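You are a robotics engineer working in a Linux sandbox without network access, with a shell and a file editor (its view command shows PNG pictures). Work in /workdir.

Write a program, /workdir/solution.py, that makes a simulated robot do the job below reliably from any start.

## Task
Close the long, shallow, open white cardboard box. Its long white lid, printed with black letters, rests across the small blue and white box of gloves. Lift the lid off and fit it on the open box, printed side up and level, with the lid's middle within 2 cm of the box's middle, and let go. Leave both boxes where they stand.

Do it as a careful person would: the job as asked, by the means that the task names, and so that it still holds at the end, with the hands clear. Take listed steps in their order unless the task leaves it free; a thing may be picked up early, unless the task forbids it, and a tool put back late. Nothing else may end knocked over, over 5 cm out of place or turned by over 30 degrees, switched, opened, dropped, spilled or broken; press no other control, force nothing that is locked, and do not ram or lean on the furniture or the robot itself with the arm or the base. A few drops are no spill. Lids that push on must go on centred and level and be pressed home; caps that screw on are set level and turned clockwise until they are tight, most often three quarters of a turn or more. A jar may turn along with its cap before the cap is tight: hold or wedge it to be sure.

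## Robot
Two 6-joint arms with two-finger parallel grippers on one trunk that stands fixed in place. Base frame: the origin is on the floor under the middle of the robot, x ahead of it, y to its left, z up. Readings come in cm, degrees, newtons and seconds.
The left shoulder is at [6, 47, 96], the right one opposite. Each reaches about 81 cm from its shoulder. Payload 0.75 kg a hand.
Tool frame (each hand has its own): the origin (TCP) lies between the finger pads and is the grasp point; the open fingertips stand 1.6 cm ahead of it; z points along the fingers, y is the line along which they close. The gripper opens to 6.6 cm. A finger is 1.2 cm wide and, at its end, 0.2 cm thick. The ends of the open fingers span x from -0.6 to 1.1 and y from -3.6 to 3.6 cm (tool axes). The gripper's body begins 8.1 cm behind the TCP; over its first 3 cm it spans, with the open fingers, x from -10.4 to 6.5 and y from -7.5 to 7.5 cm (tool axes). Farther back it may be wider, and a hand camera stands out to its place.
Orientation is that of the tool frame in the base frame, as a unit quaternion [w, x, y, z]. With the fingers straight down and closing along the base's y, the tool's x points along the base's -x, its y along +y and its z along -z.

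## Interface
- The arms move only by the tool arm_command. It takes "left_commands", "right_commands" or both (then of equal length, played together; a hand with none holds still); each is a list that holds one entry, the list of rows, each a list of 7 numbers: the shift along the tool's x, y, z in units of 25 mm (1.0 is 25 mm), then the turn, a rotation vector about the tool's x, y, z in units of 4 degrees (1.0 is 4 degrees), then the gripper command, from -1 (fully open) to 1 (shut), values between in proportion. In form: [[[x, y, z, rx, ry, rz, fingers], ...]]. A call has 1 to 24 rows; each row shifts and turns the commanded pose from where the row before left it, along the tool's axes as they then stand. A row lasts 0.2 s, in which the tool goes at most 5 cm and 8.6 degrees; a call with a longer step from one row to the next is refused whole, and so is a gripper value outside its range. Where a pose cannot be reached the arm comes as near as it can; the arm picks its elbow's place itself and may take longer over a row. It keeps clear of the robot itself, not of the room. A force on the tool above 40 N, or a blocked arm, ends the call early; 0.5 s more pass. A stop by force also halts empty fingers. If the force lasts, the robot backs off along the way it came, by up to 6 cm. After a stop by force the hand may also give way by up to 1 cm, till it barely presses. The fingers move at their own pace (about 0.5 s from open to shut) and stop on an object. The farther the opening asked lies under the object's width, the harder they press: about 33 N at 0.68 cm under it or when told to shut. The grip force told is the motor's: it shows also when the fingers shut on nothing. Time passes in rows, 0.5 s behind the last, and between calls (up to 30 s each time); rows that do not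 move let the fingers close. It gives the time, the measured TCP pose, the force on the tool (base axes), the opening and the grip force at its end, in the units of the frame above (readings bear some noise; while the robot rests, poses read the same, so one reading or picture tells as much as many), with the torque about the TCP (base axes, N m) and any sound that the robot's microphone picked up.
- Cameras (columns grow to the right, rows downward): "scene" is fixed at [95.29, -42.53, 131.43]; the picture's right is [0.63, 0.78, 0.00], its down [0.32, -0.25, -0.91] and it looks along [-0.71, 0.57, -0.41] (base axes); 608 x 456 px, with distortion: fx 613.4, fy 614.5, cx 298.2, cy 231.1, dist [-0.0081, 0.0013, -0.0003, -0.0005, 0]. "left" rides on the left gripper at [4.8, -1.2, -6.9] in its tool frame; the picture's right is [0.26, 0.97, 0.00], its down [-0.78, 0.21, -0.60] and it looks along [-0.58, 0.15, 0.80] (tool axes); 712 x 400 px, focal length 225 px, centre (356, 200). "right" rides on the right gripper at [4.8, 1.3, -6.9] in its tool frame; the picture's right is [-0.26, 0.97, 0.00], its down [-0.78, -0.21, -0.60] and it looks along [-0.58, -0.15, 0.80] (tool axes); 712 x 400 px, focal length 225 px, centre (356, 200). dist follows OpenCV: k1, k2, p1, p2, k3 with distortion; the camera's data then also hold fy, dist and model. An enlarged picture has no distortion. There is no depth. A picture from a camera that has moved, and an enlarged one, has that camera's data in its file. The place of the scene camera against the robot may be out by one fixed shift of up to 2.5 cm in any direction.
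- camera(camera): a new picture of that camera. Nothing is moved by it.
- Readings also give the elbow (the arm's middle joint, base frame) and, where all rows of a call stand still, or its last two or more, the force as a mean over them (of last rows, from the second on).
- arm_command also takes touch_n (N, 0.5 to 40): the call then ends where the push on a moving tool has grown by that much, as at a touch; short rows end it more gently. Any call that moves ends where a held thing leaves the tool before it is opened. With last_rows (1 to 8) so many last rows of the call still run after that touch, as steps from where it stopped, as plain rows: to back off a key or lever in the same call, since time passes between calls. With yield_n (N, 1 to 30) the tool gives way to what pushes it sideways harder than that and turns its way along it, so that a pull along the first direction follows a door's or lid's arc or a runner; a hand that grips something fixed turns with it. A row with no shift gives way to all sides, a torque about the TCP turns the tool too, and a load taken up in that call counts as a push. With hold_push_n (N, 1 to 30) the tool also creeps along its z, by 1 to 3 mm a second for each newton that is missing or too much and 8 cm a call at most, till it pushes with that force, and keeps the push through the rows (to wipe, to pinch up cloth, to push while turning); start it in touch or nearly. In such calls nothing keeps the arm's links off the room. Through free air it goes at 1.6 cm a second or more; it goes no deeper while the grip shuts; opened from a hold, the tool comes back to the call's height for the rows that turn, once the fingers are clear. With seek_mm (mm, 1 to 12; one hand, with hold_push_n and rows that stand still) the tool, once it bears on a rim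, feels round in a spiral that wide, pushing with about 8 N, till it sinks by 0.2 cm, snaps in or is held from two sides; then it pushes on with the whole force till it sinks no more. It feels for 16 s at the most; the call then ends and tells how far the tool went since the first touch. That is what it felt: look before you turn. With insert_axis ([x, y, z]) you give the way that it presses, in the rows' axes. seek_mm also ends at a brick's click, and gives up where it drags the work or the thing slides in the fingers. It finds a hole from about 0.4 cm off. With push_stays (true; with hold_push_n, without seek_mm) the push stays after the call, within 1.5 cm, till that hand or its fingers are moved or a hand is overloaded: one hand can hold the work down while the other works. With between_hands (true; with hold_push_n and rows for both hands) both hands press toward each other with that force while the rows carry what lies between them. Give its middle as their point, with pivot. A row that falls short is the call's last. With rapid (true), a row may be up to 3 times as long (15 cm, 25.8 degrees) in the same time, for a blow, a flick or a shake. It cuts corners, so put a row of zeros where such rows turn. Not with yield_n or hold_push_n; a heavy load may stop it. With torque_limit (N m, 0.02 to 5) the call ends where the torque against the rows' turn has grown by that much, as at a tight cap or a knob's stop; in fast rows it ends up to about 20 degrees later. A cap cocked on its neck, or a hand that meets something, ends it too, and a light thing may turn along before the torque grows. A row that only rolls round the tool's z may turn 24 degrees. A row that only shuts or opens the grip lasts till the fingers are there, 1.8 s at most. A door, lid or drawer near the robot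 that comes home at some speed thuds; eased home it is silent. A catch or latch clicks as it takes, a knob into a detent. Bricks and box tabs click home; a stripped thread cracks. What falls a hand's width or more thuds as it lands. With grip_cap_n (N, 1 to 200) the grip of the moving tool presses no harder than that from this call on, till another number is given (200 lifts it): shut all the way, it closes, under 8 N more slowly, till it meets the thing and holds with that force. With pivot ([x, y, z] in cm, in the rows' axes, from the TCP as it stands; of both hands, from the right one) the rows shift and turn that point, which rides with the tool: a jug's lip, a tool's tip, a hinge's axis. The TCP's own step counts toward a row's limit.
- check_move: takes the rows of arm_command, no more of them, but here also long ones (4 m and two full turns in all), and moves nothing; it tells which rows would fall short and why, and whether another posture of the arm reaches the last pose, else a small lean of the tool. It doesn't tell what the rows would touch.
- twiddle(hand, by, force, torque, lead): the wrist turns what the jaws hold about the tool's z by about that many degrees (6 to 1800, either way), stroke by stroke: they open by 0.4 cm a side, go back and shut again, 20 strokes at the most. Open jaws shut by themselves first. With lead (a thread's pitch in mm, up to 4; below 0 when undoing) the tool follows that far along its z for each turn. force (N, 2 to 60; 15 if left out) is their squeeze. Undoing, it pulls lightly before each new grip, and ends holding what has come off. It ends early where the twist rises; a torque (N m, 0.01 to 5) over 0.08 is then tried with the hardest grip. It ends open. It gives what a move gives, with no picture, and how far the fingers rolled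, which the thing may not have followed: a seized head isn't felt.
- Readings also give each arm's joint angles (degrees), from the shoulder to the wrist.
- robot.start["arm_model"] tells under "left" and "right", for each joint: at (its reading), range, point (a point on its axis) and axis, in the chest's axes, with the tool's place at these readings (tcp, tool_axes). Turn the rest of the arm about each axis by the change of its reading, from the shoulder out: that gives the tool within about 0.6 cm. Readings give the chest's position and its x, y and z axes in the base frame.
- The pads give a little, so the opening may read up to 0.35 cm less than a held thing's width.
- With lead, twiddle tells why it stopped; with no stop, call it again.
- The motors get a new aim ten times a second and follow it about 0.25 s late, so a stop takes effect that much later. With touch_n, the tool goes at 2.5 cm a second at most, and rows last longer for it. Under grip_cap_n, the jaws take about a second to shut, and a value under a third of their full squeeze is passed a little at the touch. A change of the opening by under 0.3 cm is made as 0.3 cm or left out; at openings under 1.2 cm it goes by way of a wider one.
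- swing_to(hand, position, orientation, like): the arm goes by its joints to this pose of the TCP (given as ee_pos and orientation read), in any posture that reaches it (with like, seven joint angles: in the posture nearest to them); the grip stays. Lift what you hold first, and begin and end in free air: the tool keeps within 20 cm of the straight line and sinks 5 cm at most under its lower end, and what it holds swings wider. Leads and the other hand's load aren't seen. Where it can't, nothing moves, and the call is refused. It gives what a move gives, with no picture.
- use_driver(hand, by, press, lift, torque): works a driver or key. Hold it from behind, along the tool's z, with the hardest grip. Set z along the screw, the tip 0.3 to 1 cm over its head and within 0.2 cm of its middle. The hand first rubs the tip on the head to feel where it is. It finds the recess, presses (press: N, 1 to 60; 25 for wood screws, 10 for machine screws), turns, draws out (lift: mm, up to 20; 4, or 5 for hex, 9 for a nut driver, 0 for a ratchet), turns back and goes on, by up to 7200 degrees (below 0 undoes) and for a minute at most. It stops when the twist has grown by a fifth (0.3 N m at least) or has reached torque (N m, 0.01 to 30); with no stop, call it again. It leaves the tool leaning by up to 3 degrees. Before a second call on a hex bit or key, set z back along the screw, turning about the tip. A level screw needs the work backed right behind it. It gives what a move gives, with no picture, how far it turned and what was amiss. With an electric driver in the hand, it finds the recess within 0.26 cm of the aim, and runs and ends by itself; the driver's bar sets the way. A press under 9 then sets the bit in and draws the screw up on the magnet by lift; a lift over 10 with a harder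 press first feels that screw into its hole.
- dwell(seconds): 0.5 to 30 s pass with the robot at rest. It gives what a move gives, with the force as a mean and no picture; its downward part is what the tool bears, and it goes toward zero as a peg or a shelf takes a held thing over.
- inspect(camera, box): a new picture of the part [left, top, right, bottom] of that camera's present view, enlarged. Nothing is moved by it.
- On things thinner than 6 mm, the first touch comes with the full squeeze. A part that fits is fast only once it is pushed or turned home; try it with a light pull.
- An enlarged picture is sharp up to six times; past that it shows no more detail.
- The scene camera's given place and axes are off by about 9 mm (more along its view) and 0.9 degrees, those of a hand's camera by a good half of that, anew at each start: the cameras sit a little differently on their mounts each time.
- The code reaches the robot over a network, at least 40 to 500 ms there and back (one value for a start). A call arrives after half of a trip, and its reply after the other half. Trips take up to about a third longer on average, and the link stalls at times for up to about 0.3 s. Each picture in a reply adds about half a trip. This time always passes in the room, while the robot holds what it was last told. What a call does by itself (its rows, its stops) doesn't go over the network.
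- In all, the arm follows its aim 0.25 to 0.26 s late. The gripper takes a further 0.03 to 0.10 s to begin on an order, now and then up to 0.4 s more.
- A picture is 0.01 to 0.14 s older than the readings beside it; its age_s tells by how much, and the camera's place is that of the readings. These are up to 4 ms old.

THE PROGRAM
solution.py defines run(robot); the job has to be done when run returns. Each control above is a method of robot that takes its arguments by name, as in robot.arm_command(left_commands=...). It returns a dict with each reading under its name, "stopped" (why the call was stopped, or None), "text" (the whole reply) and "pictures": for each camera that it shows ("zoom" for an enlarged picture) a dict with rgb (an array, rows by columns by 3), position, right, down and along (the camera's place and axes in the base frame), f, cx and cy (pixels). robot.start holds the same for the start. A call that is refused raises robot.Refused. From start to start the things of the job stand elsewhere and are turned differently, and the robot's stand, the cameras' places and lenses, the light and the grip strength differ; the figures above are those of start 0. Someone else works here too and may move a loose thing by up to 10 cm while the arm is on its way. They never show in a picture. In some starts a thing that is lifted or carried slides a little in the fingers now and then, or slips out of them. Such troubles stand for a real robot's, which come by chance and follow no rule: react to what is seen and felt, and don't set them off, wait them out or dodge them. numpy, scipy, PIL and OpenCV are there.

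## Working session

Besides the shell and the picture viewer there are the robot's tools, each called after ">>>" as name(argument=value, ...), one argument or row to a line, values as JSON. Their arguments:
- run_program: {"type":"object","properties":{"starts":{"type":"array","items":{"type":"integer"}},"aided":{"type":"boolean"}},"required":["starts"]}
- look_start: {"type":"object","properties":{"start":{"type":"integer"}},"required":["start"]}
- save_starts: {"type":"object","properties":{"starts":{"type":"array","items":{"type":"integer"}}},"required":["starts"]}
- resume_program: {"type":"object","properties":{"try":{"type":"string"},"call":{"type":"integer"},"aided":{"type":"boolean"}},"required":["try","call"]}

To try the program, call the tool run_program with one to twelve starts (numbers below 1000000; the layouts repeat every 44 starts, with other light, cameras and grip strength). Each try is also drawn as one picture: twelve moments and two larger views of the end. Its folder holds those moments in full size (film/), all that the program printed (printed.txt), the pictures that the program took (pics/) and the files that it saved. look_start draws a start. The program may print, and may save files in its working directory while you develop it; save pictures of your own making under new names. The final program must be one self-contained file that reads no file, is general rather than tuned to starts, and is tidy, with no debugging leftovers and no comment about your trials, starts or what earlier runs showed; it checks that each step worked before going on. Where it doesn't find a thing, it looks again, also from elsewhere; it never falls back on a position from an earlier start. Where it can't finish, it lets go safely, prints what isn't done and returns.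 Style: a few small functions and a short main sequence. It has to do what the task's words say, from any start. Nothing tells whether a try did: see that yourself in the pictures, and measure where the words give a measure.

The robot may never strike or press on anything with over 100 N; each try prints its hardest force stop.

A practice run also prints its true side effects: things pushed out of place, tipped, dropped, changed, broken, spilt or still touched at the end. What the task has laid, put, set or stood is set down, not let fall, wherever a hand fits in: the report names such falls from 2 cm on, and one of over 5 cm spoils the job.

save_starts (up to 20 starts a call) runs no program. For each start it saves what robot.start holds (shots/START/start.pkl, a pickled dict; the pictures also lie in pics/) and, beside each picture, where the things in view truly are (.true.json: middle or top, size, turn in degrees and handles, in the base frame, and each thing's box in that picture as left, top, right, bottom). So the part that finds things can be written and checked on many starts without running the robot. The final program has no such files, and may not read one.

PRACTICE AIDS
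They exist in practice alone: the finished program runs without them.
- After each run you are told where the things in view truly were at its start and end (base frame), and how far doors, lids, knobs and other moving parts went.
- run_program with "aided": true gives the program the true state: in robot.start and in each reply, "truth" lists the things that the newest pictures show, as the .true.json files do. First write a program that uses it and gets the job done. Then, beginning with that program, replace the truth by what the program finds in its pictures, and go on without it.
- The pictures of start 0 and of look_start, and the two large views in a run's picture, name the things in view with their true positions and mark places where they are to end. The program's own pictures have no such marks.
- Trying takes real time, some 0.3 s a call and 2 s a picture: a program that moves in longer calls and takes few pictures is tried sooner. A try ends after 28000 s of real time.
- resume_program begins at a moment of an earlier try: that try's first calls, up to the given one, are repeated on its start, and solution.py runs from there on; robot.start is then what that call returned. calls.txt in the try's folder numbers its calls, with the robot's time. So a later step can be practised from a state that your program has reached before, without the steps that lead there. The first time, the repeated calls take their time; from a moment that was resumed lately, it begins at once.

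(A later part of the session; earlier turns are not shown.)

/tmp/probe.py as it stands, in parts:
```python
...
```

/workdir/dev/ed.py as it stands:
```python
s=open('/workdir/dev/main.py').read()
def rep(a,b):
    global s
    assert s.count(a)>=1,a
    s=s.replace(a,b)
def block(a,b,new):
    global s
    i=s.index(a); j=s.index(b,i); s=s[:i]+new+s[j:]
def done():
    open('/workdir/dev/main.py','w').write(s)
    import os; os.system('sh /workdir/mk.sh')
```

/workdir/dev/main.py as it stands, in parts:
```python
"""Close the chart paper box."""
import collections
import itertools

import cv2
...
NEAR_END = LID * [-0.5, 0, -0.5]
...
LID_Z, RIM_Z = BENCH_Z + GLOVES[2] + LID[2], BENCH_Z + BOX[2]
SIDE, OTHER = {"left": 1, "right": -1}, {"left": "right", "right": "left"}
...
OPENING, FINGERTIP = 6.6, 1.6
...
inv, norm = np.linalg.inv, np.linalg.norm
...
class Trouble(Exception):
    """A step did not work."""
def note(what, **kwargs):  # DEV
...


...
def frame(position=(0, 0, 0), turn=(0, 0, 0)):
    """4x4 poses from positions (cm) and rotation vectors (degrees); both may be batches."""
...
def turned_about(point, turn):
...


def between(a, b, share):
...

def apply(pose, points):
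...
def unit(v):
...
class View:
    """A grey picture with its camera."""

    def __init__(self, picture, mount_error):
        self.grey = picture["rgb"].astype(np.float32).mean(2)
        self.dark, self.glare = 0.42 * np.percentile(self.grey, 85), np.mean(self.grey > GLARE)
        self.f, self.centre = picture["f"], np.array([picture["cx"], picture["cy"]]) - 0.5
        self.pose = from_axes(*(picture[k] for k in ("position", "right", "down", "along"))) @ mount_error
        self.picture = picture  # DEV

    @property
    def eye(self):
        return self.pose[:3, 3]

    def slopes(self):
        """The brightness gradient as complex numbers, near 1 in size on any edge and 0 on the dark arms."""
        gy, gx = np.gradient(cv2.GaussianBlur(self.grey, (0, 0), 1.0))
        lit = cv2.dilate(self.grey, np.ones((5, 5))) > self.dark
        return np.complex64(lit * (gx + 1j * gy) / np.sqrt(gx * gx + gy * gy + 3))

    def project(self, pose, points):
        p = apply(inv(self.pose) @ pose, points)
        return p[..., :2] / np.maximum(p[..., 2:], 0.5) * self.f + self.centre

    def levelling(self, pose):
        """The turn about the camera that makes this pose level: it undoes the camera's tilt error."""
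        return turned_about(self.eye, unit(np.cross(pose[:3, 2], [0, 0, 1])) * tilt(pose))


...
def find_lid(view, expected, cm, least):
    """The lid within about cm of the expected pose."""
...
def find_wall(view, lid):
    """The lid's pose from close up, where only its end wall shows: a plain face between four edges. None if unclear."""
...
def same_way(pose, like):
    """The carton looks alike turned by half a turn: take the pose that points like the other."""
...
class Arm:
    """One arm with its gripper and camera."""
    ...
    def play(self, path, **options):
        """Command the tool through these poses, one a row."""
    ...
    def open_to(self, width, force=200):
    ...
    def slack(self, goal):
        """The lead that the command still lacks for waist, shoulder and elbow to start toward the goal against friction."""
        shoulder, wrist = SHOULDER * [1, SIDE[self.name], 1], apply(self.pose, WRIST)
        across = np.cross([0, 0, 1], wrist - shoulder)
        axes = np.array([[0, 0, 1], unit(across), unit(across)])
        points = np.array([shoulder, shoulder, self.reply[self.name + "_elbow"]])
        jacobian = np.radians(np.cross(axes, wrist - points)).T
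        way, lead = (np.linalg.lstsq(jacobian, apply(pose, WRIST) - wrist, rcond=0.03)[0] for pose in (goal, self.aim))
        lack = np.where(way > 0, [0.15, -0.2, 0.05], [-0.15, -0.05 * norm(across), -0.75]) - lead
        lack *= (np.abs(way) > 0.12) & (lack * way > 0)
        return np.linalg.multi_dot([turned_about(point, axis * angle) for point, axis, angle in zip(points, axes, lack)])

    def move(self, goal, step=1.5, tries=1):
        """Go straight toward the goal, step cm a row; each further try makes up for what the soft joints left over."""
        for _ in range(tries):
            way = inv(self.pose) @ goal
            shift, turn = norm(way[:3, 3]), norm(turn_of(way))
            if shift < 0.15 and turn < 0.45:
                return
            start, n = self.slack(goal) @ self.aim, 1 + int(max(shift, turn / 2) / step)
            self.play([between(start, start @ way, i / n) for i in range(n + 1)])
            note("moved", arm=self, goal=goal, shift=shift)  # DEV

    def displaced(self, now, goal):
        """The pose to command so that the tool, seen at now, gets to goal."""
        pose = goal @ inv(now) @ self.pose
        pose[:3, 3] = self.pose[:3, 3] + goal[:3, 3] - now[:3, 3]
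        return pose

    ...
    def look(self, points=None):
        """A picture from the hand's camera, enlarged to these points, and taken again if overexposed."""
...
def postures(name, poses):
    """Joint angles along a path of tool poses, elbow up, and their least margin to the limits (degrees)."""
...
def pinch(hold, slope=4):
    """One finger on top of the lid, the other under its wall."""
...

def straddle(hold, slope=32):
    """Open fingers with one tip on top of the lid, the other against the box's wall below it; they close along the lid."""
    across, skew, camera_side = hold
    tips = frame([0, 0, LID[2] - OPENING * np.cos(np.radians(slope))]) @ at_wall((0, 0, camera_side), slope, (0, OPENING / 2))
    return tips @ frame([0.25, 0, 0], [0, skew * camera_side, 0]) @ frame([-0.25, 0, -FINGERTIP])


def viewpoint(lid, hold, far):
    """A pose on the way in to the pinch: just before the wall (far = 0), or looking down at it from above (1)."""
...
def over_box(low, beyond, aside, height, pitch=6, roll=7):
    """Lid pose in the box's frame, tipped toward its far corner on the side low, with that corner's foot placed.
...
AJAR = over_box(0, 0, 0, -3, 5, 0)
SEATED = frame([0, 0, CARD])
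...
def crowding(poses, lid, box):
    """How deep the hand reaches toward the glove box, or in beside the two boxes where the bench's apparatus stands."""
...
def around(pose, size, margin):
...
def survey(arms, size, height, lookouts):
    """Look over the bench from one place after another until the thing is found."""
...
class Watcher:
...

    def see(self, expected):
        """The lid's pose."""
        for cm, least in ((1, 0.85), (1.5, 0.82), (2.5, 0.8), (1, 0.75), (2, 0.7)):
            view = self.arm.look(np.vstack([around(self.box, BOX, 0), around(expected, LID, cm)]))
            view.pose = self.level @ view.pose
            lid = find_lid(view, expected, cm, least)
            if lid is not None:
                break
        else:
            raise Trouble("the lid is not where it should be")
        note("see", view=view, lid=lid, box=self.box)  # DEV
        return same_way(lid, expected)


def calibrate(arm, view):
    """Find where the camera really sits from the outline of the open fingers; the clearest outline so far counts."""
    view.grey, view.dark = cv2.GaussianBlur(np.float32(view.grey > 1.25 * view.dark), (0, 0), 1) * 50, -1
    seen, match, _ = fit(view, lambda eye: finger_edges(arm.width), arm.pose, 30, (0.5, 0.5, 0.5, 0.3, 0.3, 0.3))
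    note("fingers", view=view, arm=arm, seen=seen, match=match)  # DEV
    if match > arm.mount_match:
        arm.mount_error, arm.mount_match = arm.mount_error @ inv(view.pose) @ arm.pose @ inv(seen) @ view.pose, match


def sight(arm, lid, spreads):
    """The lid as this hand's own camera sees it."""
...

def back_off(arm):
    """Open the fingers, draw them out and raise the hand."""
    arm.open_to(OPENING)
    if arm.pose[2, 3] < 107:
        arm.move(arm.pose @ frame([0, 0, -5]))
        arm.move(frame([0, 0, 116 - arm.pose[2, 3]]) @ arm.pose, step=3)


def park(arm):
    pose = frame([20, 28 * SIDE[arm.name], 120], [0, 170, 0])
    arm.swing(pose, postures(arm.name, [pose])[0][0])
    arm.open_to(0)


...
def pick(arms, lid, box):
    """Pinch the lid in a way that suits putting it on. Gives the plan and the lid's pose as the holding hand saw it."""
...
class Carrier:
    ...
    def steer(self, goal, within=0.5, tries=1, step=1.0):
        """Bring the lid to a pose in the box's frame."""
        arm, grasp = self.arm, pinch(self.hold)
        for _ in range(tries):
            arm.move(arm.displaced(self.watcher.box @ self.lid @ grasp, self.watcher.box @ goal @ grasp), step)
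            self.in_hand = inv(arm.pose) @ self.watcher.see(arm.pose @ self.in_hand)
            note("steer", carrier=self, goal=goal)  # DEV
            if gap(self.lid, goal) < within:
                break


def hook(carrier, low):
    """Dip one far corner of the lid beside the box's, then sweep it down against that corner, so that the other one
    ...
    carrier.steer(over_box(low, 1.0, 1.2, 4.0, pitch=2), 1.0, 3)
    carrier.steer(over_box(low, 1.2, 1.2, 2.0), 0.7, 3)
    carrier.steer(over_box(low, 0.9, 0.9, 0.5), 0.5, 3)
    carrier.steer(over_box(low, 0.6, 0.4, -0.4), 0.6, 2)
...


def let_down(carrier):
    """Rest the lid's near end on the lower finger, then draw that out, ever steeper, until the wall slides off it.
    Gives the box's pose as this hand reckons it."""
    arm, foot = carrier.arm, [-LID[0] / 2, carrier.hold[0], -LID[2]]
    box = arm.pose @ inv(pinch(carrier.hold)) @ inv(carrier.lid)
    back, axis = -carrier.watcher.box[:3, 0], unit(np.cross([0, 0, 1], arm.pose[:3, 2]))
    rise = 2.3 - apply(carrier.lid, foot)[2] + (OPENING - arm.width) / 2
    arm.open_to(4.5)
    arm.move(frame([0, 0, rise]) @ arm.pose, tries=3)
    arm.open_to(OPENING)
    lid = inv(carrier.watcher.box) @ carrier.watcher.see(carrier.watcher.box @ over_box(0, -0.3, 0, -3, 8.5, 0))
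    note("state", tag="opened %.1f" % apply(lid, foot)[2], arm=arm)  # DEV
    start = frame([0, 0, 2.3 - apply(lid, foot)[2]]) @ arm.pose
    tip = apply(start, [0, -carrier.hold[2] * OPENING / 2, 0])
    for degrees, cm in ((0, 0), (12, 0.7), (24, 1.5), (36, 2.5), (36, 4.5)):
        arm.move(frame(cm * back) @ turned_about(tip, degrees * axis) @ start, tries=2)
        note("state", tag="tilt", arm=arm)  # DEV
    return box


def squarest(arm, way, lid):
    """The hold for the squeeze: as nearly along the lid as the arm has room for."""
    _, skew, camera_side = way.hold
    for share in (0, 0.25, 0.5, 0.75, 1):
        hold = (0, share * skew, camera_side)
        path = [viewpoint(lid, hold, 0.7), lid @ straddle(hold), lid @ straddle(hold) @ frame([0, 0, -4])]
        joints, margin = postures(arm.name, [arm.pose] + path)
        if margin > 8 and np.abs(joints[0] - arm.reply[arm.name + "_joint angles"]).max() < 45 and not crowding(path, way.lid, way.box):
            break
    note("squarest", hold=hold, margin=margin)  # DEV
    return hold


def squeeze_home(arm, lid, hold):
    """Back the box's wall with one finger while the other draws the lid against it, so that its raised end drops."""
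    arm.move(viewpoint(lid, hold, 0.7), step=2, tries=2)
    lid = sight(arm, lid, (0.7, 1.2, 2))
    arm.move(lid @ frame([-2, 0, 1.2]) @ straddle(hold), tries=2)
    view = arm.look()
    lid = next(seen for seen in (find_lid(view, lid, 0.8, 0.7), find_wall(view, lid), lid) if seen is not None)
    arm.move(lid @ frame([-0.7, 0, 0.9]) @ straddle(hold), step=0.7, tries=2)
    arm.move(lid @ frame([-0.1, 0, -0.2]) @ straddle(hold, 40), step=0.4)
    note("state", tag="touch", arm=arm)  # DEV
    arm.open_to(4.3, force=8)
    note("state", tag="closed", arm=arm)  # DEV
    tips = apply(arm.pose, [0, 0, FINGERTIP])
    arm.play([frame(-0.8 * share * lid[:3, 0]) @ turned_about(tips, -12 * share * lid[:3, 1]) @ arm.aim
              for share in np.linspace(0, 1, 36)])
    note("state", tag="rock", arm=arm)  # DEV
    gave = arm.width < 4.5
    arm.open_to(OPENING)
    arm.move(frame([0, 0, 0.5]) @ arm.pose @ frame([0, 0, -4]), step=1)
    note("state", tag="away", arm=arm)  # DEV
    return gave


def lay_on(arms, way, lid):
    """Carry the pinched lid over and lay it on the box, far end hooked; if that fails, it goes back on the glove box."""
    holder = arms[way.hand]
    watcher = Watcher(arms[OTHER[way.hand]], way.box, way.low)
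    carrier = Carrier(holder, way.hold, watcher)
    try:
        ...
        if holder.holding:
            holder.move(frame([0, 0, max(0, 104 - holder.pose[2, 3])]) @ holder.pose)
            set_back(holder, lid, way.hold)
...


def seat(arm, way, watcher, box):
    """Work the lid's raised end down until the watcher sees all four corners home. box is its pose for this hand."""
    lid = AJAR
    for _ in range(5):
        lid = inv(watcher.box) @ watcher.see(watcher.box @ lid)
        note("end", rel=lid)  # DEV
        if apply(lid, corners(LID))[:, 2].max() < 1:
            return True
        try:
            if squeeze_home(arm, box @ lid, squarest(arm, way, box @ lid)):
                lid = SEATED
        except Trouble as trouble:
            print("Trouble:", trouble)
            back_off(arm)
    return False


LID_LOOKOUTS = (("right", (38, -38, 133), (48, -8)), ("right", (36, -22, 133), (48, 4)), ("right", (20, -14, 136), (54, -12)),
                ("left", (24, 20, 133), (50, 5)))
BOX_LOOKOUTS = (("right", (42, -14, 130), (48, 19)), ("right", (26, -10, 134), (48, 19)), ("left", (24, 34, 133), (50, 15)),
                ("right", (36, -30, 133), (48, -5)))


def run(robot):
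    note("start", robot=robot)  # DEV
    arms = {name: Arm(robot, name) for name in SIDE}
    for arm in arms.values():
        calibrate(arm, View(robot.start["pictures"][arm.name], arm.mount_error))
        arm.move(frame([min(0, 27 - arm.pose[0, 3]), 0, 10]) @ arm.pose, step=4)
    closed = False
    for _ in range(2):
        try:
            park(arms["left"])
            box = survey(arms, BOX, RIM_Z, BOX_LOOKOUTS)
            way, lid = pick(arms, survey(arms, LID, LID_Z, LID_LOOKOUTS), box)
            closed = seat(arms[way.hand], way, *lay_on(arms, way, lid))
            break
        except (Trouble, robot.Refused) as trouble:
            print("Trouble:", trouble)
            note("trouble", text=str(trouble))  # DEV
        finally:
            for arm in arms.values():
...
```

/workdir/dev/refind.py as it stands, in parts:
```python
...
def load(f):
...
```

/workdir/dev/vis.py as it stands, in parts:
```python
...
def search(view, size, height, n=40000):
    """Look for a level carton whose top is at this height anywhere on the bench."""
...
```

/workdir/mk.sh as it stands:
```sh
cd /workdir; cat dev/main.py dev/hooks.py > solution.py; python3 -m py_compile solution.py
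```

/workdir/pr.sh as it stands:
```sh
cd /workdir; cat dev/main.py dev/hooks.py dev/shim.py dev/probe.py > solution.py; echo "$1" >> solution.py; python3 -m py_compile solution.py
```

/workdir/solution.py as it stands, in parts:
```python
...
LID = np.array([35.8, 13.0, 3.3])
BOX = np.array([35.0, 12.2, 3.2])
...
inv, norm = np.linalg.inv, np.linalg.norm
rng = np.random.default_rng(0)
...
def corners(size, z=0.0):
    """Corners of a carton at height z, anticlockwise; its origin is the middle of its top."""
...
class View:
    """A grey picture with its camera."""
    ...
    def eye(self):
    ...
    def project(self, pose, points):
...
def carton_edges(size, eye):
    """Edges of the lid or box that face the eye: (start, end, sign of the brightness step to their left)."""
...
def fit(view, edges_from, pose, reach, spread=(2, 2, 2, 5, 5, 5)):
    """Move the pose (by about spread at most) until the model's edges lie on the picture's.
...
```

```bash
cd /workdir; python3 - <<'E'
import pickle,numpy as np,glob
np.set_printoptions(precision=2,suppress=True,linewidth=200)
for d in sorted(glob.glob('/workdir/runs/02[78]*/rec.pkl')):
    for i,c in enumerate(pickle.load(open(d,'rb'))):
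        if np.shape(c['rows'])!=(4,4): continue
        l=(c['rows']-c['pose'])[:3,3]
        if np.linalg.norm(l)>3.3: print(d[14:26],i,c['name'][0],c['t'],c['pose'][:3,3],l,c['f'],c['q'])
r=pickle.load(open('/workdir/runs/041_start25/rec.pkl','rb'))
for c in r: print(c['q'])
E
```

```text
027_start0/r 19 l 38.8 [ 37.75  -2.69 100.15] [-0.06 -0.03  3.45] [1.0, 3.5, -8.8] [74.7, 33.2, 0.0, 88.7, 79.1, -63.2, 29.7]
027_start0/r 20 l 39.7 [ 37.77  -2.65 100.57] [-0.11 -0.01  3.36] [1.4, 0.9, -7.3] [74.7, 32.9, 0.0, 88.6, 79.0, -63.4, 29.4]
027_start0/r 50 l 91.7 [26.9  18.23 93.87] [-1.11  1.13 -3.49] [-1.8, 1.9, 1.9] [77.9, -0.7, 0.0, 129.6, 119.5, -56.0, 21.1]
027_start17/ 24 r 61.5 [48.06  6.18 99.94] [-0.01 -0.04  4.38] [-2.4, -2.1, -10.7] [56.6, 37.2, 0.0, 84.3, 32.0, -33.5, 67.6]
027_start17/ 25 r 63.6 [ 48.03   6.12 100.59] [-0.19  0.09  4.37] [0.6, -0.7, -11.1] [56.8, 36.4, 0.0, 84.0, 34.0, -32.8, 64.9]
027_start17/ 30 r 76.2 [46.19  8.5  96.63] [-0.15  0.31  4.06] [-0.7, -2.7, -9.2] [59.8, 40.8, 0.0, 81.3, 40.4, -31.8, 55.5]
027_start17/ 31 r 78.7 [46.14  8.56 96.79] [-0.1   0.25  3.9 ] [0.3, 0.3, -7.8] [59.9, 40.6, 0.0, 81.1, 40.8, -31.4, 55.5]
027_start17/ 32 r 80.2 [46.17  8.63 98.37] [-0.19  0.1   4.17] [-1.0, -2.0, -10.1] [59.9, 39.2, 0.0, 80.4, 43.9, -29.7, 51.9]
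027_start17/ 33 r 81.4 [46.1   8.73 98.71] [-0.2  -0.17  3.71] [7.2, 15.4, -8.0] [59.9, 38.9, 0.0, 80.4, 43.2, -29.6, 52.7]
027_start17/ 34 r 82.7 [46.06  8.74 98.76] [-0.12 -0.34  3.52] [11.5, 19.6, -7.3] [59.9, 38.8, 0.0, 80.5, 42.5, -29.6, 53.3]
027_start17/ 35 r 84.3 [46.12  8.58 98.65] [-0.18 -0.18  3.63] [10.7, 13.8, -7.3] [59.9, 38.8, 0.0, 80.6, 43.8, -29.6, 52.3]
027_start17/ 38 r 89.8 [46.14  8.83 97.83] [-0.18  0.18  4.38] [-1.2, -1.0, -8.6] [59.9, 38.0, 0.0, 75.2, 80.6, -19.9, 16.1]
027_start17/ 39 r 91.0 [45.91  9.05 98.15] [-0.17  0.07  4.49] [-1.3, 0.0, -9.0] [59.9, 37.7, 0.0, 74.9, 82.0, -19.0, 15.1]
027_start17/ 41 r 94.5 [45.78  9.36 97.85] [ 0.09 -0.11  4.05] [-0.5, 0.5, -7.3] [59.6, 39.1, 0.0, 65.0, 136.3, -24.8, -39.0]
027_start17/ 43 r 97.8 [45.18  9.62 97.75] [-0.07 -0.    3.91] [3.5, 4.1, -6.5] [59.5, 43.3, 0.0, 51.5, 157.6, -41.6, -59.2]
027_start17/ 44 r 99.3 [43.    9.39 97.43] [-0.1   0.09  3.85] [16.2, 29.0, 1.2] [61.4, 40.1, 0.0, 57.7, 154.9, -39.8, -55.4]
027_start17/ 45 r 100.5 [43.06  9.41 97.62] [-0.04  0.25  4.26] [6.9, 10.3, -4.3] [61.4, 40.0, 0.0, 57.8, 154.4, -39.5, -55.1]
027_start17/ 49 r 109.7 [44.8   8.79 97.08] [0.33 0.   4.01] [9.2, 16.8, -2.9] [59.3, 40.3, 0.0, 58.8, 155.5, -36.3, -56.7]
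027_start17/ 51 r 113.6 [47.16  8.54 95.19] [ 0.13 -0.18  3.93] [17.7, 28.6, -0.3] [57.4, 43.9, 0.0, 56.1, 155.7, -34.9, -58.0]
027_start17/ 52 r 115.1 [47.09  8.31 94.96] [-0.26  0.15  3.5 ] [16.7, 27.3, 0.0] [57.5, 43.6, 0.0, 57.1, 154.8, -34.6, -56.8]
027_start17/ 55 r 121.6 [44.51  6.54 98.24] [-0.16 -0.12  3.41] [13.8, 23.6, -0.5] [58.8, 35.0, 0.0, 66.4, 152.3, -34.1, -53.5]
027_start17/ 57 r 125.8 [44.44  6.48 98.26] [-0.09 -0.06  3.39] [12.2, 18.6, -1.9] [58.8, 34.8, 0.0, 66.7, 152.3, -34.1, -53.5]
027_start3/r 30 r 61.9 [ 40.12   9.71 100.54] [ 0.21 -0.22  4.17] [-1.4, -2.6, -8.6] [70.8, 37.9, 0.0, 76.6, -103.5, 44.4, 38.1]
027_start3/r 32 r 65.4 [39.56  9.94 98.91] [-0.08 -0.26  3.48] [7.8, 22.3, -5.4] [71.3, 39.1, 0.0, 77.7, -105.2, 44.4, 40.4]
027_start3/r 33 r 67.1 [39.68  9.76 99.37] [-0.02 -0.04  4.25] [2.0, 4.4, -7.9] [71.3, 38.8, 0.0, 77.7, -105.7, 45.4, 41.1]
027_start3/r 38 r 77.1 [37.73 11.12 98.01] [-0.09  0.07  4.02] [-0.7, -3.3, -8.9] [73.9, 41.4, 0.0, 75.0, -102.0, 47.5, 31.5]
027_start3/r 39 r 78.2 [37.66 11.15 98.53] [-0.09  0.01  4.  ] [-0.6, 0.8, -9.7] [73.9, 40.8, 0.0, 74.9, -101.4, 47.1, 30.4]
027_start3/r 40 r 79.3 [37.65 11.12 98.58] [-0.07  0.01  3.94] [0.3, -1.7, -8.2] [74.0, 40.7, 0.0, 74.9, -100.9, 47.1, 30.4]
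027_start3/r 41 r 80.7 [37.65 11.09 98.59] [-0.07  0.04  3.93] [-0.4, -1.2, -8.6] [74.0, 40.6, 0.0, 74.8, -100.4, 47.1, 30.4]
027_start3/r 44 r 85.3 [37.69 10.82 98.01] [0.17 0.04 4.04] [-2.0, -1.0, -9.2] [73.1, 39.2, 0.0, 70.2, -78.1, 43.7, 9.7]
027_start3/r 45 r 86.4 [37.63 11.06 98.16] [0.15 0.05 4.03] [-1.4, -1.6, -8.2] [73.0, 39.2, 0.0, 69.8, -77.4, 43.0, 9.5]
027_start3/r 47 r 89.2 [37.4  11.05 97.49] [ 0.28 -0.14  4.03] [1.4, 6.3, -8.1] [71.7, 40.2, 0.0, 61.9, -53.6, 46.2, -13.3]
027_start3/r 49 r 92.2 [37.01 10.58 96.91] [ 0.18 -0.1   3.48] [8.2, 23.3, -1.3] [70.0, 43.2, 0.0, 51.2, -34.4, 56.5, -30.7]
027_start3/r 50 r 93.4 [35.33  9.92 97.47] [-0.2  -0.05  3.31] [10.2, 30.1, 1.1] [71.5, 39.2, 0.0, 57.7, -36.7, 54.5, -26.5]
027_start3/r 56 r 104.5 [37.27 10.58 95.22] [0.38 0.05 3.76] [-2.2, -4.9, -7.7] [69.2, 41.4, 0.0, 58.6, -36.1, 48.0, -28.6]
027_start3/r 59 r 114.3 [36.85 10.5  93.54] [-0.03  0.12  3.31] [8.9, 26.8, -1.3] [70.4, 40.9, 0.0, 64.6, -45.4, 43.2, -17.9]
027_start3/r 60 r 115.8 [36.84 10.51 93.52] [-0.02  0.11  3.33] [8.8, 24.8, -1.9] [70.4, 40.9, 0.0, 64.9, -45.7, 42.9, -17.8]
028_start19/ 31 l 63.0 [45.12 -5.09 98.15] [0.21 0.17 3.73] [1.0, -2.8, -7.3] [65.6, 40.3, 0.0, 81.1, -113.8, 50.8, 34.9]
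028_start19/ 34 l 67.0 [48.33 -6.51 98.51] [-0.11 -0.34  4.04] [0.5, -1.3, -7.6] [63.0, 44.9, 0.0, 72.0, -113.4, 47.3, 31.3]
028_start19/ 35 l 68.8 [48.27 -6.6  98.75] [-0.05 -0.25  3.8 ] [-2.7, 4.4, -0.6] [63.1, 44.9, 0.0, 71.6, -113.0, 47.3, 31.0]
028_start19/ 39 l 77.7 [ 48.25  -6.93 101.13] [-0.2   0.17  4.36] [-0.8, 2.8, -6.6] [63.5, 44.2, 0.0, 69.7, -112.9, 48.2, 30.2]
028_start19/ 40 l 78.7 [ 48.16  -6.8  102.08] [-0.15  0.42  3.64] [11.7, -23.0, -5.2] [63.5, 43.2, 0.0, 70.1, -113.4, 48.3, 30.5]
028_start20/ 21 l 46.0 [32.38 -6.44 98.44] [0.05 0.06 3.39] [0.1, 2.1, -8.0] [83.1, 48.2, 0.0, 66.5, -91.5, 82.4, 20.2]
028_start20/ 25 r 55.7 [ 42.96   1.49 117.75] [-0.68 -0.83  3.29] [7.8, 10.1, -0.3] [51.0, 21.2, 0.0, 53.0, 6.5, 54.0, 137.6]
028_start20/ 35 l 81.1 [ 27.21  -6.15 115.93] [-0.19  1.01  3.18] [1.4, 2.0, -7.6] [88.6, 37.0, 0.0, 52.6, -88.2, 87.7, -5.4]
028_start21/ 19 l 44.3 [ 32.29 -11.75 100.63] [-0.01  0.09  3.84] [1.0, 1.0, -8.6] [79.8, 38.9, 0.0, 79.6, 70.6, -55.1, 31.0]
028_start21/ 20 l 45.3 [ 32.28 -11.92 101.47] [-0.19  0.21  3.52] [0.5, 1.7, -5.9] [79.9, 38.9, 0.0, 78.4, 70.9, -55.7, 29.6]
028_start22/ 0 l 1.3 [ 27.24   9.62 118.05] [-0.34 -0.18  4.82] [-12.5, 21.8, -22.0] [60.4, 25.9, 0.0, 28.0, 0.1, 125.3, 60.4]
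028_start22/ 45 l 93.5 [ 38.03  -7.95 101.96] [0.05 0.41 3.52] [1.9, -8.9, -9.0] [72.6, 35.8, 0.0, 85.9, -120.1, 54.7, 32.6]
028_start22/ 46 l 94.7 [ 38.1   -8.07 102.65] [-0.07  0.41  3.3 ] [3.7, -17.1, -7.6] [72.3, 35.4, 0.0, 86.0, -122.0, 54.6, 33.4]
028_start23/ 20 r 41.4 [ 45.8   -3.13 118.04] [-0.71 -0.79  3.23] [-1.2, 1.2, -8.6] [39.9, 22.6, 0.0, 49.4, 26.7, 64.6, 121.2]
028_start24/ 19 l 46.1 [ 36.01  -3.75 101.17] [-0.19  0.13  3.43] [1.1, -1.3, -8.2] [77.1, 34.5, 0.0, 87.8, 75.3, -67.6, 39.7]
028_start25/ 85 l 196.0 [ 17.92  33.37 112.85] [-0.17  0.17  3.87] [0.8, 0.7, -10.7] [82.8, -16.6, 0.0, 109.2, -38.3, 125.3, 33.5]
028_start25/ 87 l 200.5 [ 12.95  29.81 103.46] [-0.18 -0.08  3.51] [1.3, 9.0, -6.7] [102.0, -6.0, 0.0, 122.8, -34.9, 114.9, 48.2]
028_start25/ 88 l 204.2 [19.03 37.9  96.34] [-0.01  0.35  3.46] [1.5, -13.9, -2.3] [77.4, -10.6, 0.0, 138.9, -32.7, 96.7, 51.1]
028_start25/ 89 l 205.6 [18.63 36.92 96.3 ] [-0.05 -0.25  3.68] [0.2, 0.4, -7.8] [78.4, -10.9, 0.0, 137.6, -31.3, 96.0, 51.3]
028_start25/ 91 l 210.2 [20.32 36.61 94.81] [-0.21  0.5   3.37] [3.2, -15.6, 2.8] [74.7, -6.9, 0.0, 137.5, -33.7, 91.9, 48.9]
028_start25/ 97 l 225.2 [ 18.42  33.25 112.95] [-0.15 -0.05  3.83] [0.7, 0.3, -8.6] [81.0, -15.7, 0.0, 108.0, -38.2, 125.3, 32.7]
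028_start25/ 99 l 230.0 [ 13.58  29.93 103.5 ] [-0.25 -0.22  3.32] [0.5, 7.6, -5.7] [100.9, -6.6, 0.0, 123.3, -35.8, 114.2, 47.4]
028_start25/ 101 l 235.0 [19.13 36.96 96.35] [-0.1  -0.36  3.46] [0.7, 1.0, -7.9] [77.3, -11.3, 0.0, 137.6, -32.2, 95.3, 49.9]
[87.7, -30.7, 0.0, 141.8, -31.9, 105.1, 39.9]
[113.4, -12.8, 0.0, 126.8, -34.6, 115.7, 49.1]
[113.6, -12.3, 0.0, 126.7, -34.7, 115.8, 49.3]
[88.9, 5.9, 0.0, 137.9, -37.6, 102.2, 35.6]
[88.5, 6.2, 0.0, 138.1, -37.6, 102.0, 35.0]
[81.8, 8.9, 0.0, 133.9, -38.9, 100.9, 26.5]
[81.3, 8.9, 0.0, 133.7, -38.9, 100.9, 24.9]
[80.7, 8.9, 0.0, 133.3, -39.2, 101.0, 23.9]
[80.7, 8.9, 0.0, 133.3, -39.3, 101.0, 23.9]
[86.1, 11.2, 0.0, 124.4, -35.2, 107.7, 22.9]
[86.2, -2.2, 0.0, 114.4, -42.4, 125.4, 6.8]
```

```bash
cd /workdir; cat > /tmp/e.py <<'E'
exec(open('/workdir/dev/ed.py').read())
rep("def straddle(hold, slope=32):","def straddle(hold, slope=39):")
block("def squarest(","def lay_on(",'''def squarest(arm, way, lid):
    """The hold for the squeeze: as nearly along the lid as the arm has room for."""
    _, skew, camera_side = way.hold
    for share in (0, 0.25, 0.5, 0.75, 1):
        hold = (0, share * skew, camera_side)
        path = [viewpoint(lid, hold, 0.7), lid @ straddle(hold), lid @ straddle(hold) @ frame([0, 0, -4])]
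        joints, margin = postures(arm.name, [arm.pose] + path)
        if margin > 8 and np.abs(joints[0] - arm.joints).max() < 45 and not crowding(path, way.lid, way.box):
            break
    note("squarest", hold=hold, margin=margin)  # DEV
    return hold


def squeeze_home(arm, lid, hold):
    """Back the box's wall with one finger while the other draws the lid against it, so that its raised end drops.
    Tells whether the fingers felt it give."""
    pose = straddle(hold)
    arm.move(viewpoint(lid, hold, 0.7), step=2, tries=2)
    lid = sight(arm, lid, (1, 1.5, 2))
    arm.move(lid @ frame([-2, 0, 1.2]) @ pose, tries=2)
    view = arm.look()
    closer = [seen for seen in (find_lid(view, lid, 0.8, 0.7), find_wall(view, lid)) if seen is not None] or [lid]
    lid = frame(apply(np.array(closer), NEAR_END).mean(0) - apply(lid, NEAR_END)) @ lid
    arm.move(lid @ frame([-0.3, 0, 0.6]) @ pose, step=0.7, tries=2)
    note("state", tag="before", arm=arm)  # DEV
    arm.move(lid @ frame([-0.3, 0, -0.25]) @ pose, step=0.5)
    note("state", tag="touch", arm=arm)  # DEV
    arm.open_to(4.3, force=8)
    note("state", tag="closed", arm=arm)  # DEV
    tips = apply(arm.pose, [0, 0, FINGERTIP])
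    arm.play([frame(-share * lid[:3, 0]) @ turned_about(tips, -share * (12 - abs(hold[1]) / 15) * lid[:3, 1]) @ arm.aim
              for share in np.linspace(0, 1, 36)])
    note("state", tag="rock", arm=arm)  # DEV
    gave = arm.width < 4.5
    arm.open_to(OPENING)
    arm.move(frame([0, 0, 0.5]) @ arm.pose @ frame([0, 0, -4]), step=1)
    note("state", tag="away", arm=arm)  # DEV
    return gave


''')
rep('''    @property
    def holding(self):''','''    @property
    def joints(self):
        return np.array(self.reply[self.name + "_joint angles"])

    @property
    def holding(self):''')
rep('''        lack *= (np.abs(way) > 0.12) & (lack * way > 0)
''','''        lack = np.clip(lack, -3.5, 3.5) * (np.abs(way) > 0.12) * (lack * way > 0)
''')
rep('''            self.play([between(start, start @ way, i / n) for i in range(n + 1)])
''','''            self.play([between(self.aim, start, 0.5)] + [between(start, start @ way, i / n) for i in range(n + 1)])
''')
block("def back_off(","def park(",'''def back_off(arm):
    """Open the fingers, draw them out and raise the hand as far as the wrist allows."""
    arm.open_to(OPENING)
    if arm.pose[2, 3] < 107:
        arm.move(arm.pose @ frame([0, 0, -5]))
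        arm.rise(116)


''')
rep('''    def displaced(self''','''    def rise(self, height):
        """Go straight up toward this height, as far as the joints allow."""
        goals = [frame([0, 0, up]) @ self.pose for up in np.arange(height - self.pose[2, 3], 0, -1)]
        self.move(next((goal for goal in goals if postures(self.name, [frame([0, 0, 2]) @ goal])[1] > 0), self.pose), step=3)

    def displaced(self''')
rep("holder.move(frame([0, 0, max(0, 104 - holder.pose[2, 3])]) @ holder.pose)","holder.rise(104)")
done()
E
python3 /tmp/e.py; sh pr.sh ""
```

```text
(no output)
```

>>> resume_program(
  try="028_start25",
  call=89,
  aided=true,
)

```text
start 25: the program ran to its end; ended at 174 s after 18 calls; force stops 0; side effects: none; picture: runs/042_start25/film.png
truly, at the start (base frame, cm): chart paper box lid middle [44.0, 0.4, 98.2], turned 0.0 degrees; chart paper box middle [35.8, 31.3, 91.6], turned 164.0 degrees; centrifuge speed knob middle [48.1, -46.0, 93.2], turned to 0.0 degrees (shut 0.0, open 270.0); centrifuge power button middle [48.7, -51.4, 92.6], slid to -0.0 (shut 0.0, open 0.2); centrifuge lid middle [62.9, -43.0, 107.6], turned to -0.0 degrees (shut 0.0, open 100.0); centrifuge middle [63.2, -43.0, 98.0], turned -90.0 degrees; box of nitrile gloves middle [44.0, 0.4, 93.3], turned -90.0 degrees
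truly, at the end (base frame, cm): chart paper box lid middle [35.9, 32.0, 91.9], turned -14.0 degrees; chart paper box middle [35.7, 32.0, 91.6], turned 166.0 degrees; box of nitrile gloves middle [44.0, 0.4, 93.3], turned -90.0 degrees
truly, parts that move: centrifuge speed knob turns from 0 (shut) to 270 (open) degrees: 0 at the start, 0 to 0 on the way, 0 at the end; centrifuge power button slides from 0 (shut) to 2 (open) mm: -0 at the start, -0 to -0 on the way, -0 at the end; centrifuge lid turns from 0 (shut) to 100 (open) degrees: -0 at the start, -0 to -0 on the way, -0 at the end
60 10
to w6.6 g0.5 y0.0 z93.3 h94.6 | cl w6.6 g0.4 y0.0 z93.3 h94.5 | ro w6.5 g0.0 y0.0 z95.0 h94.3 | aw w6.6 g0.2 y0.0 z91.9 h95.5 | B [0.3 0. ] 0.0
```

>>> resume_program(
  try="022_start9",
  call=90,
  aided=true,
)

```text
start 9: the program ran to its end; ended at 166 s after 18 calls; force stops 0; side effects: none; picture: runs/043_start9/film.png
truly, at the start (base frame, cm): chart paper box lid middle [50.6, -13.0, 98.2], turned 0.0 degrees; chart paper box middle [54.6, 21.8, 91.6], turned -31.0 degrees; centrifuge power button middle [58.7, -56.4, 92.6], slid to -0.0 (shut 0.0, open 0.2); centrifuge speed knob middle [58.0, -51.0, 93.2], turned to 0.0 degrees (shut 0.0, open 270.0); box of nitrile gloves middle [50.6, -13.0, 93.3], turned -90.0 degrees; centrifuge lid middle [72.9, -48.0, 107.6], turned to -0.0 degrees (shut 0.0, open 100.0)
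truly, at the end (base frame, cm): chart paper box lid middle [55.1, 21.5, 91.9], turned -28.0 degrees; chart paper box middle [55.0, 21.5, 91.6], turned -28.0 degrees; box of nitrile gloves middle [50.6, -13.0, 93.3], turned -90.0 degrees; steel bath lid middle [56.5, 56.0, 120.7], turned -90.0 degrees
truly, parts that move: centrifuge power button slides from 0 (shut) to 2 (open) mm: -0 at the start, -0 to -0 on the way, -0 at the end; centrifuge speed knob turns from 0 (shut) to 270 (open) degrees: 0 at the start, 0 to 0 on the way, 0 at the end; centrifuge lid turns from 0 (shut) to 100 (open) degrees: -0 at the start, -0 to -0 on the way, -0 at the end
33.75 19
to w6.6 g1.0 y0.0 z93.3 h95.6 | cl w6.3 g1.0 y0.0 z93.3 h95.6 | ro w4.3 g0.1 y0.0 z91.9 h95.1 | aw w6.6 g0.1 y0.0 z91.9 h97.2 | B [ 1.  -0.5] 0.0
```

```bash
cd /workdir; sh mk.sh; cat > dev/tstand.py <<'E'
import sys,glob,pickle; sys.path.insert(0,'/workdir')
from solution import *
import solution
solution.note=lambda *a,**k:None
def stands(view,lid,box):
    hull=cv2.convexHull(np.int32(view.project(lid,np.vstack([corners(LID),corners(LID,-LID[2])]))))
    cv2.fillConvexPoly(view.grey,hull,0)
    return fit(view,lambda eye:carton_edges(BOX,eye),box,3,(0.1,)*6)[1:]
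for d in sorted(glob.glob('runs/02[678]_*')):
    out=[]
    for f in sorted(glob.glob(d+'/d*_lid.pkl'),key=lambda f:int(f.split('/d')[-1].split('_')[0])):
        p=pickle.load(open(f,'rb'))
        if len(p['items'])<2: continue
        lid,box=p['items'][0][1],p['items'][1][1]
        h=apply(inv(box)@lid,corners(LID,-LID[2]))[:,2].min()
        if h<1.2: break
        v=View(p['pic'],np.eye(4)); v.pose=p['pose']
        m,iv=stands(v,lid,box)
        fake=[stands(v,lid,box@frame([r*np.cos(a),r*np.sin(a),0]))[0] for r,a in zip(rng.uniform(2,8,12),rng.uniform(0,7,12))]
        out.append(f"h{h:.0f} {m:.2f}/{iv:.1f} ({np.median(fake):.2f} {max(fake):.2f})")
    print(d[5:],' | '.join(out[:2]+out[-2:]))
E
python3 dev/tstand.py
```

```text
026_start11 h7 0.84/0.4 (0.21 0.45) | h4 0.73/0.5 (0.13 0.42) | h7 0.84/0.4 (0.21 0.45) | h4 0.73/0.5 (0.13 0.42)
026_start12 h2 0.00/0.1 (0.15 0.24) | h6 0.52/0.1 (0.00 0.35) | h4 0.71/0.3 (0.14 0.52) | h2 0.97/0.2 (0.12 0.29)
026_start14 h7 0.39/0.4 (0.04 0.49) | h6 0.55/0.2 (0.06 0.58) | h2 0.84/0.2 (0.12 0.35) | h2 0.87/0.2 (0.18 0.41)
027_start0 h6 0.00/0.0 (0.00 0.09) | h6 0.00/0.0 (0.03 0.25) | h4 0.73/0.2 (0.00 0.47) | h2 0.30/0.2 (0.07 0.28)
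027_start15 h3 0.67/0.5 (0.14 0.48) | h5 0.94/0.2 (0.03 0.42) | h3 0.95/0.2 (0.08 0.39) | h2 0.95/0.2 (0.01 0.24)
027_start16 h7 0.67/0.4 (0.21 0.55) | h5 0.68/0.1 (0.13 0.68) | h4 0.61/0.4 (0.13 0.51) | h2 0.61/0.2 (0.00 0.71)
027_start17 h2 0.80/0.6 (0.16 0.60) | h5 0.84/0.5 (0.10 0.57) | h5 0.83/0.5 (0.18 0.40) | h4 0.82/0.5 (0.18 0.27)
027_start3 h6 0.79/0.4 (0.16 0.58) | h5 0.77/0.4 (0.11 0.33) | h4 0.78/0.4 (0.11 0.19) | h1 0.67/0.3 (0.09 0.27)
028_start0 h6 0.84/0.1 (0.10 0.73) | h5 0.00/0.0 (0.00 0.38) | h3 0.00/0.0 (0.06 0.38) | h3 0.59/0.2 (0.10 0.73)
028_start18 h6 0.67/0.6 (0.10 0.20) | h3 0.71/0.5 (0.23 0.51) | h3 0.68/0.5 (0.15 0.19) | h2 0.70/0.5 (0.13 0.33)
028_start19 h5 0.00/0.1 (0.16 0.31) | h5 0.49/0.1 (0.11 0.40) | h5 0.60/0.5 (0.23 0.32) | h2 0.83/0.2 (0.00 0.75)
028_start20 h4 0.64/0.5 (0.20 0.38) | h6 0.95/0.2 (0.08 0.81) | h4 0.70/0.5 (0.26 0.63) | h2 0.66/0.2 (0.13 0.74)
028_start21 h6 0.00/0.0 (0.00 0.50) | h5 0.00/0.0 (0.13 0.32) | h5 0.74/0.3 (0.14 0.48) | h2 0.80/0.2 (0.00 0.29)
028_start22 h3 0.72/0.6 (0.18 0.39) | h6 0.57/0.3 (0.23 0.71) | h4 0.51/0.4 (0.17 0.48) | h2 0.97/0.1 (0.11 0.39)
028_start23 h3 0.00/0.0 (0.09 0.45) | h6 0.96/0.1 (0.00 0.21) | h5 0.56/0.4 (0.10 0.58) | h2 0.74/0.2 (0.06 0.65)
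028_start24 h4 0.00/0.0 (0.02 0.31) | h4 0.67/0.4 (0.01 0.49) | h4 0.67/0.4 (0.01 0.49) | h2 0.81/0.2 (0.05 0.56)
028_start25 h5 0.82/0.1 (0.10 0.94) | h6 0.61/0.4 (0.10 0.58) | h4 0.65/0.5 (0.10 0.63) | h2 0.61/0.5 (0.21 0.51)
```

```bash
cd /workdir; cat > /tmp/e.py <<'E'
exec(open('/workdir/dev/ed.py').read())
block('''    def see(self, expected):''','def calibrate(','''    def search(self, expected):
        """The lid's pose, or None."""
        for cm, least in ((1, 0.85), (1.5, 0.82), (2.5, 0.8), (1, 0.75), (2, 0.7)):
            self.view = self.arm.look(np.vstack([around(self.box, BOX, 0), around(expected, LID, cm)]))
            self.view.pose = self.level @ self.view.pose
            lid = find_lid(self.view, expected, cm, least)
            if lid is not None:
                note("see", view=self.view, lid=lid, box=self.box)  # DEV
                return same_way(lid, expected)
        return None

    def box_stands(self, lid):
        """Whether what the lid left visible of the box, in the last picture, is where it was."""
        cv2.fillConvexPoly(self.view.grey, cv2.convexHull(np.int32(self.view.project(frame(), around(lid, LID, 0)))), 0)
        _, match, in_view = fit(self.view, lambda eye: carton_edges(BOX, eye), self.box, 3, [0.1] * 6)
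        note("stands", match=round(match, 2), in_view=round(in_view, 2))  # DEV
        return in_view < 0.25 or match > 0.33


''')
rep('''            self.in_hand = inv(arm.pose) @ self.watcher.see(arm.pose @ self.in_hand)
''','''            seen = self.watcher.search(arm.pose @ self.in_hand)
            if seen is None or not arm.holding:
                raise Trouble("the lid is not where the hand should have it")
            self.in_hand = inv(arm.pose) @ seen
''')
rep('''    carrier.steer(over_box(low, 1.2, 1.2, 2.0), 0.7, 3)
''','''    if not carrier.watcher.box_stands(carrier.arm.pose @ carrier.in_hand):
        return False
    carrier.steer(over_box(low, 1.2, 1.2, 2.0), 0.7, 3)
''')
block("def let_down(","def squarest(",'''def let_down(carrier):
    """Rest the lid's near end on the lower finger, then draw that out, ever steeper, until the wall slides off it.
    Gives the box's pose as this hand reckons it."""
    arm, watcher, foot = carrier.arm, carrier.watcher, [-LID[0] / 2, carrier.hold[0], -LID[2]]
    box = arm.pose @ inv(pinch(carrier.hold)) @ inv(carrier.lid)
    back, axis = -watcher.box[:3, 0], unit(np.cross([0, 0, 1], arm.pose[:3, 2]))
    rise = 2.3 - apply(carrier.lid, foot)[2] + (OPENING - arm.width) / 2
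    arm.open_to(4.5)
    arm.move(frame([0, 0, rise]) @ arm.pose, tries=3)
    arm.open_to(OPENING)
    lid = watcher.search(watcher.box @ over_box(0, -0.3, 0, -3, 8.5, 0))
    rise = 0 if lid is None else 2.3 - apply(inv(watcher.box) @ lid, foot)[2]
    note("state", tag="opened %.1f" % rise, arm=arm)  # DEV
    start = frame([0, 0, rise]) @ arm.pose
    tip = apply(start, [0, -carrier.hold[2] * OPENING / 2, 0])
    for degrees, cm in ((0, 0), (12, 0.7), (22, 1.6), (36, 2.6), (36, 4.5)):
        arm.move(frame(cm * back) @ turned_about(tip, degrees * axis) @ start, tries=2)
        note("state", tag="tilt", arm=arm)  # DEV
    return box


''')
block("def seat(","LID_LOOKOUTS =",'''def seat(arm, way, watcher, box):
    """Work the lid's raised end down until the watcher sees all four corners home. box is its pose for this hand."""
    guesses = (AJAR, SEATED)
    for squeezes_left in range(6, -1, -1):
        seen = next((lid for lid in (watcher.search(watcher.box @ guess) for guess in guesses) if lid is not None), None)
        if seen is None:
            back_off(arm)
            continue
        lid = inv(watcher.box) @ seen
        note("end", rel=lid)  # DEV
        if apply(lid, corners(LID))[:, 2].max() < 1.4 and norm(lid[:2, 3]) < 5:
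            return True
        with going_on(arm):
            if squeezes_left and squeeze_home(arm, box @ lid, squarest(arm, way, box @ lid)):
                guesses = (frame(lid[:3, 3] * [1, 1, 0]) @ SEATED, lid)
            else:
                guesses = (lid, frame(lid[:3, 3] * [1, 1, 0]) @ SEATED)
    return False


''')
rep("def park(",'''@contextlib.contextmanager
def going_on(*arms):
    """If a step fails, say so, let go, get these hands clear and go on."""
    try:
        yield
    except (Trouble, arms[0].robot.Refused) as trouble:
        print("Trouble:", trouble)
        note("trouble", text=str(trouble))  # DEV
        for arm in arms:
            back_off(arm)


def park(''')
block("def back_off(","@contextlib",'''def back_off(arm):
    """Open the fingers, draw them out and raise the hand."""
    with contextlib.suppress(Trouble, arm.robot.Refused):
        arm.open_to(OPENING)
        if arm.pose[2, 3] < 107:
            arm.move(arm.pose @ frame([0, 0, -5]))
    with contextlib.suppress(Trouble, arm.robot.Refused):
        arm.rise(116)


''')
rep("import collections\n","import collections\nimport contextlib\n")
i=s.index("def run(robot):")
s=s[:i]+'''def run(robot):
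    note("start", robot=robot)  # DEV
    arms, closed = {name: Arm(robot, name) for name in SIDE}, False
    for arm in arms.values():
        calibrate(arm, View(robot.start["pictures"][arm.name], arm.mount_error))
        with going_on(arm):
            arm.move(frame([min(0, 27 - arm.pose[0, 3]), 0, 10]) @ arm.pose, step=4)
    for _ in range(3):
        with going_on(*arms.values()):
            park(arms["left"])
            box = survey(arms, BOX, RIM_Z, BOX_LOOKOUTS)
            way, lid = pick(arms, survey(arms, LID, LID_Z, LID_LOOKOUTS), box)
            closed = seat(arms[way.hand], way, *lay_on(arms, way, lid))
            back_off(arms[way.hand])
            break
    if not closed:
        print("Not done: the lid is not seated on the box.")
'''
done()
E
python3 /tmp/e.py; grep -n "watcher.see\|\.see(" dev/main.py
```

```text
745:    """The hand that holds the lid, steered by what the watcher sees."""
872:    """Work the lid's raised end down until the watcher sees all four corners home. box is its pose for this hand."""
```

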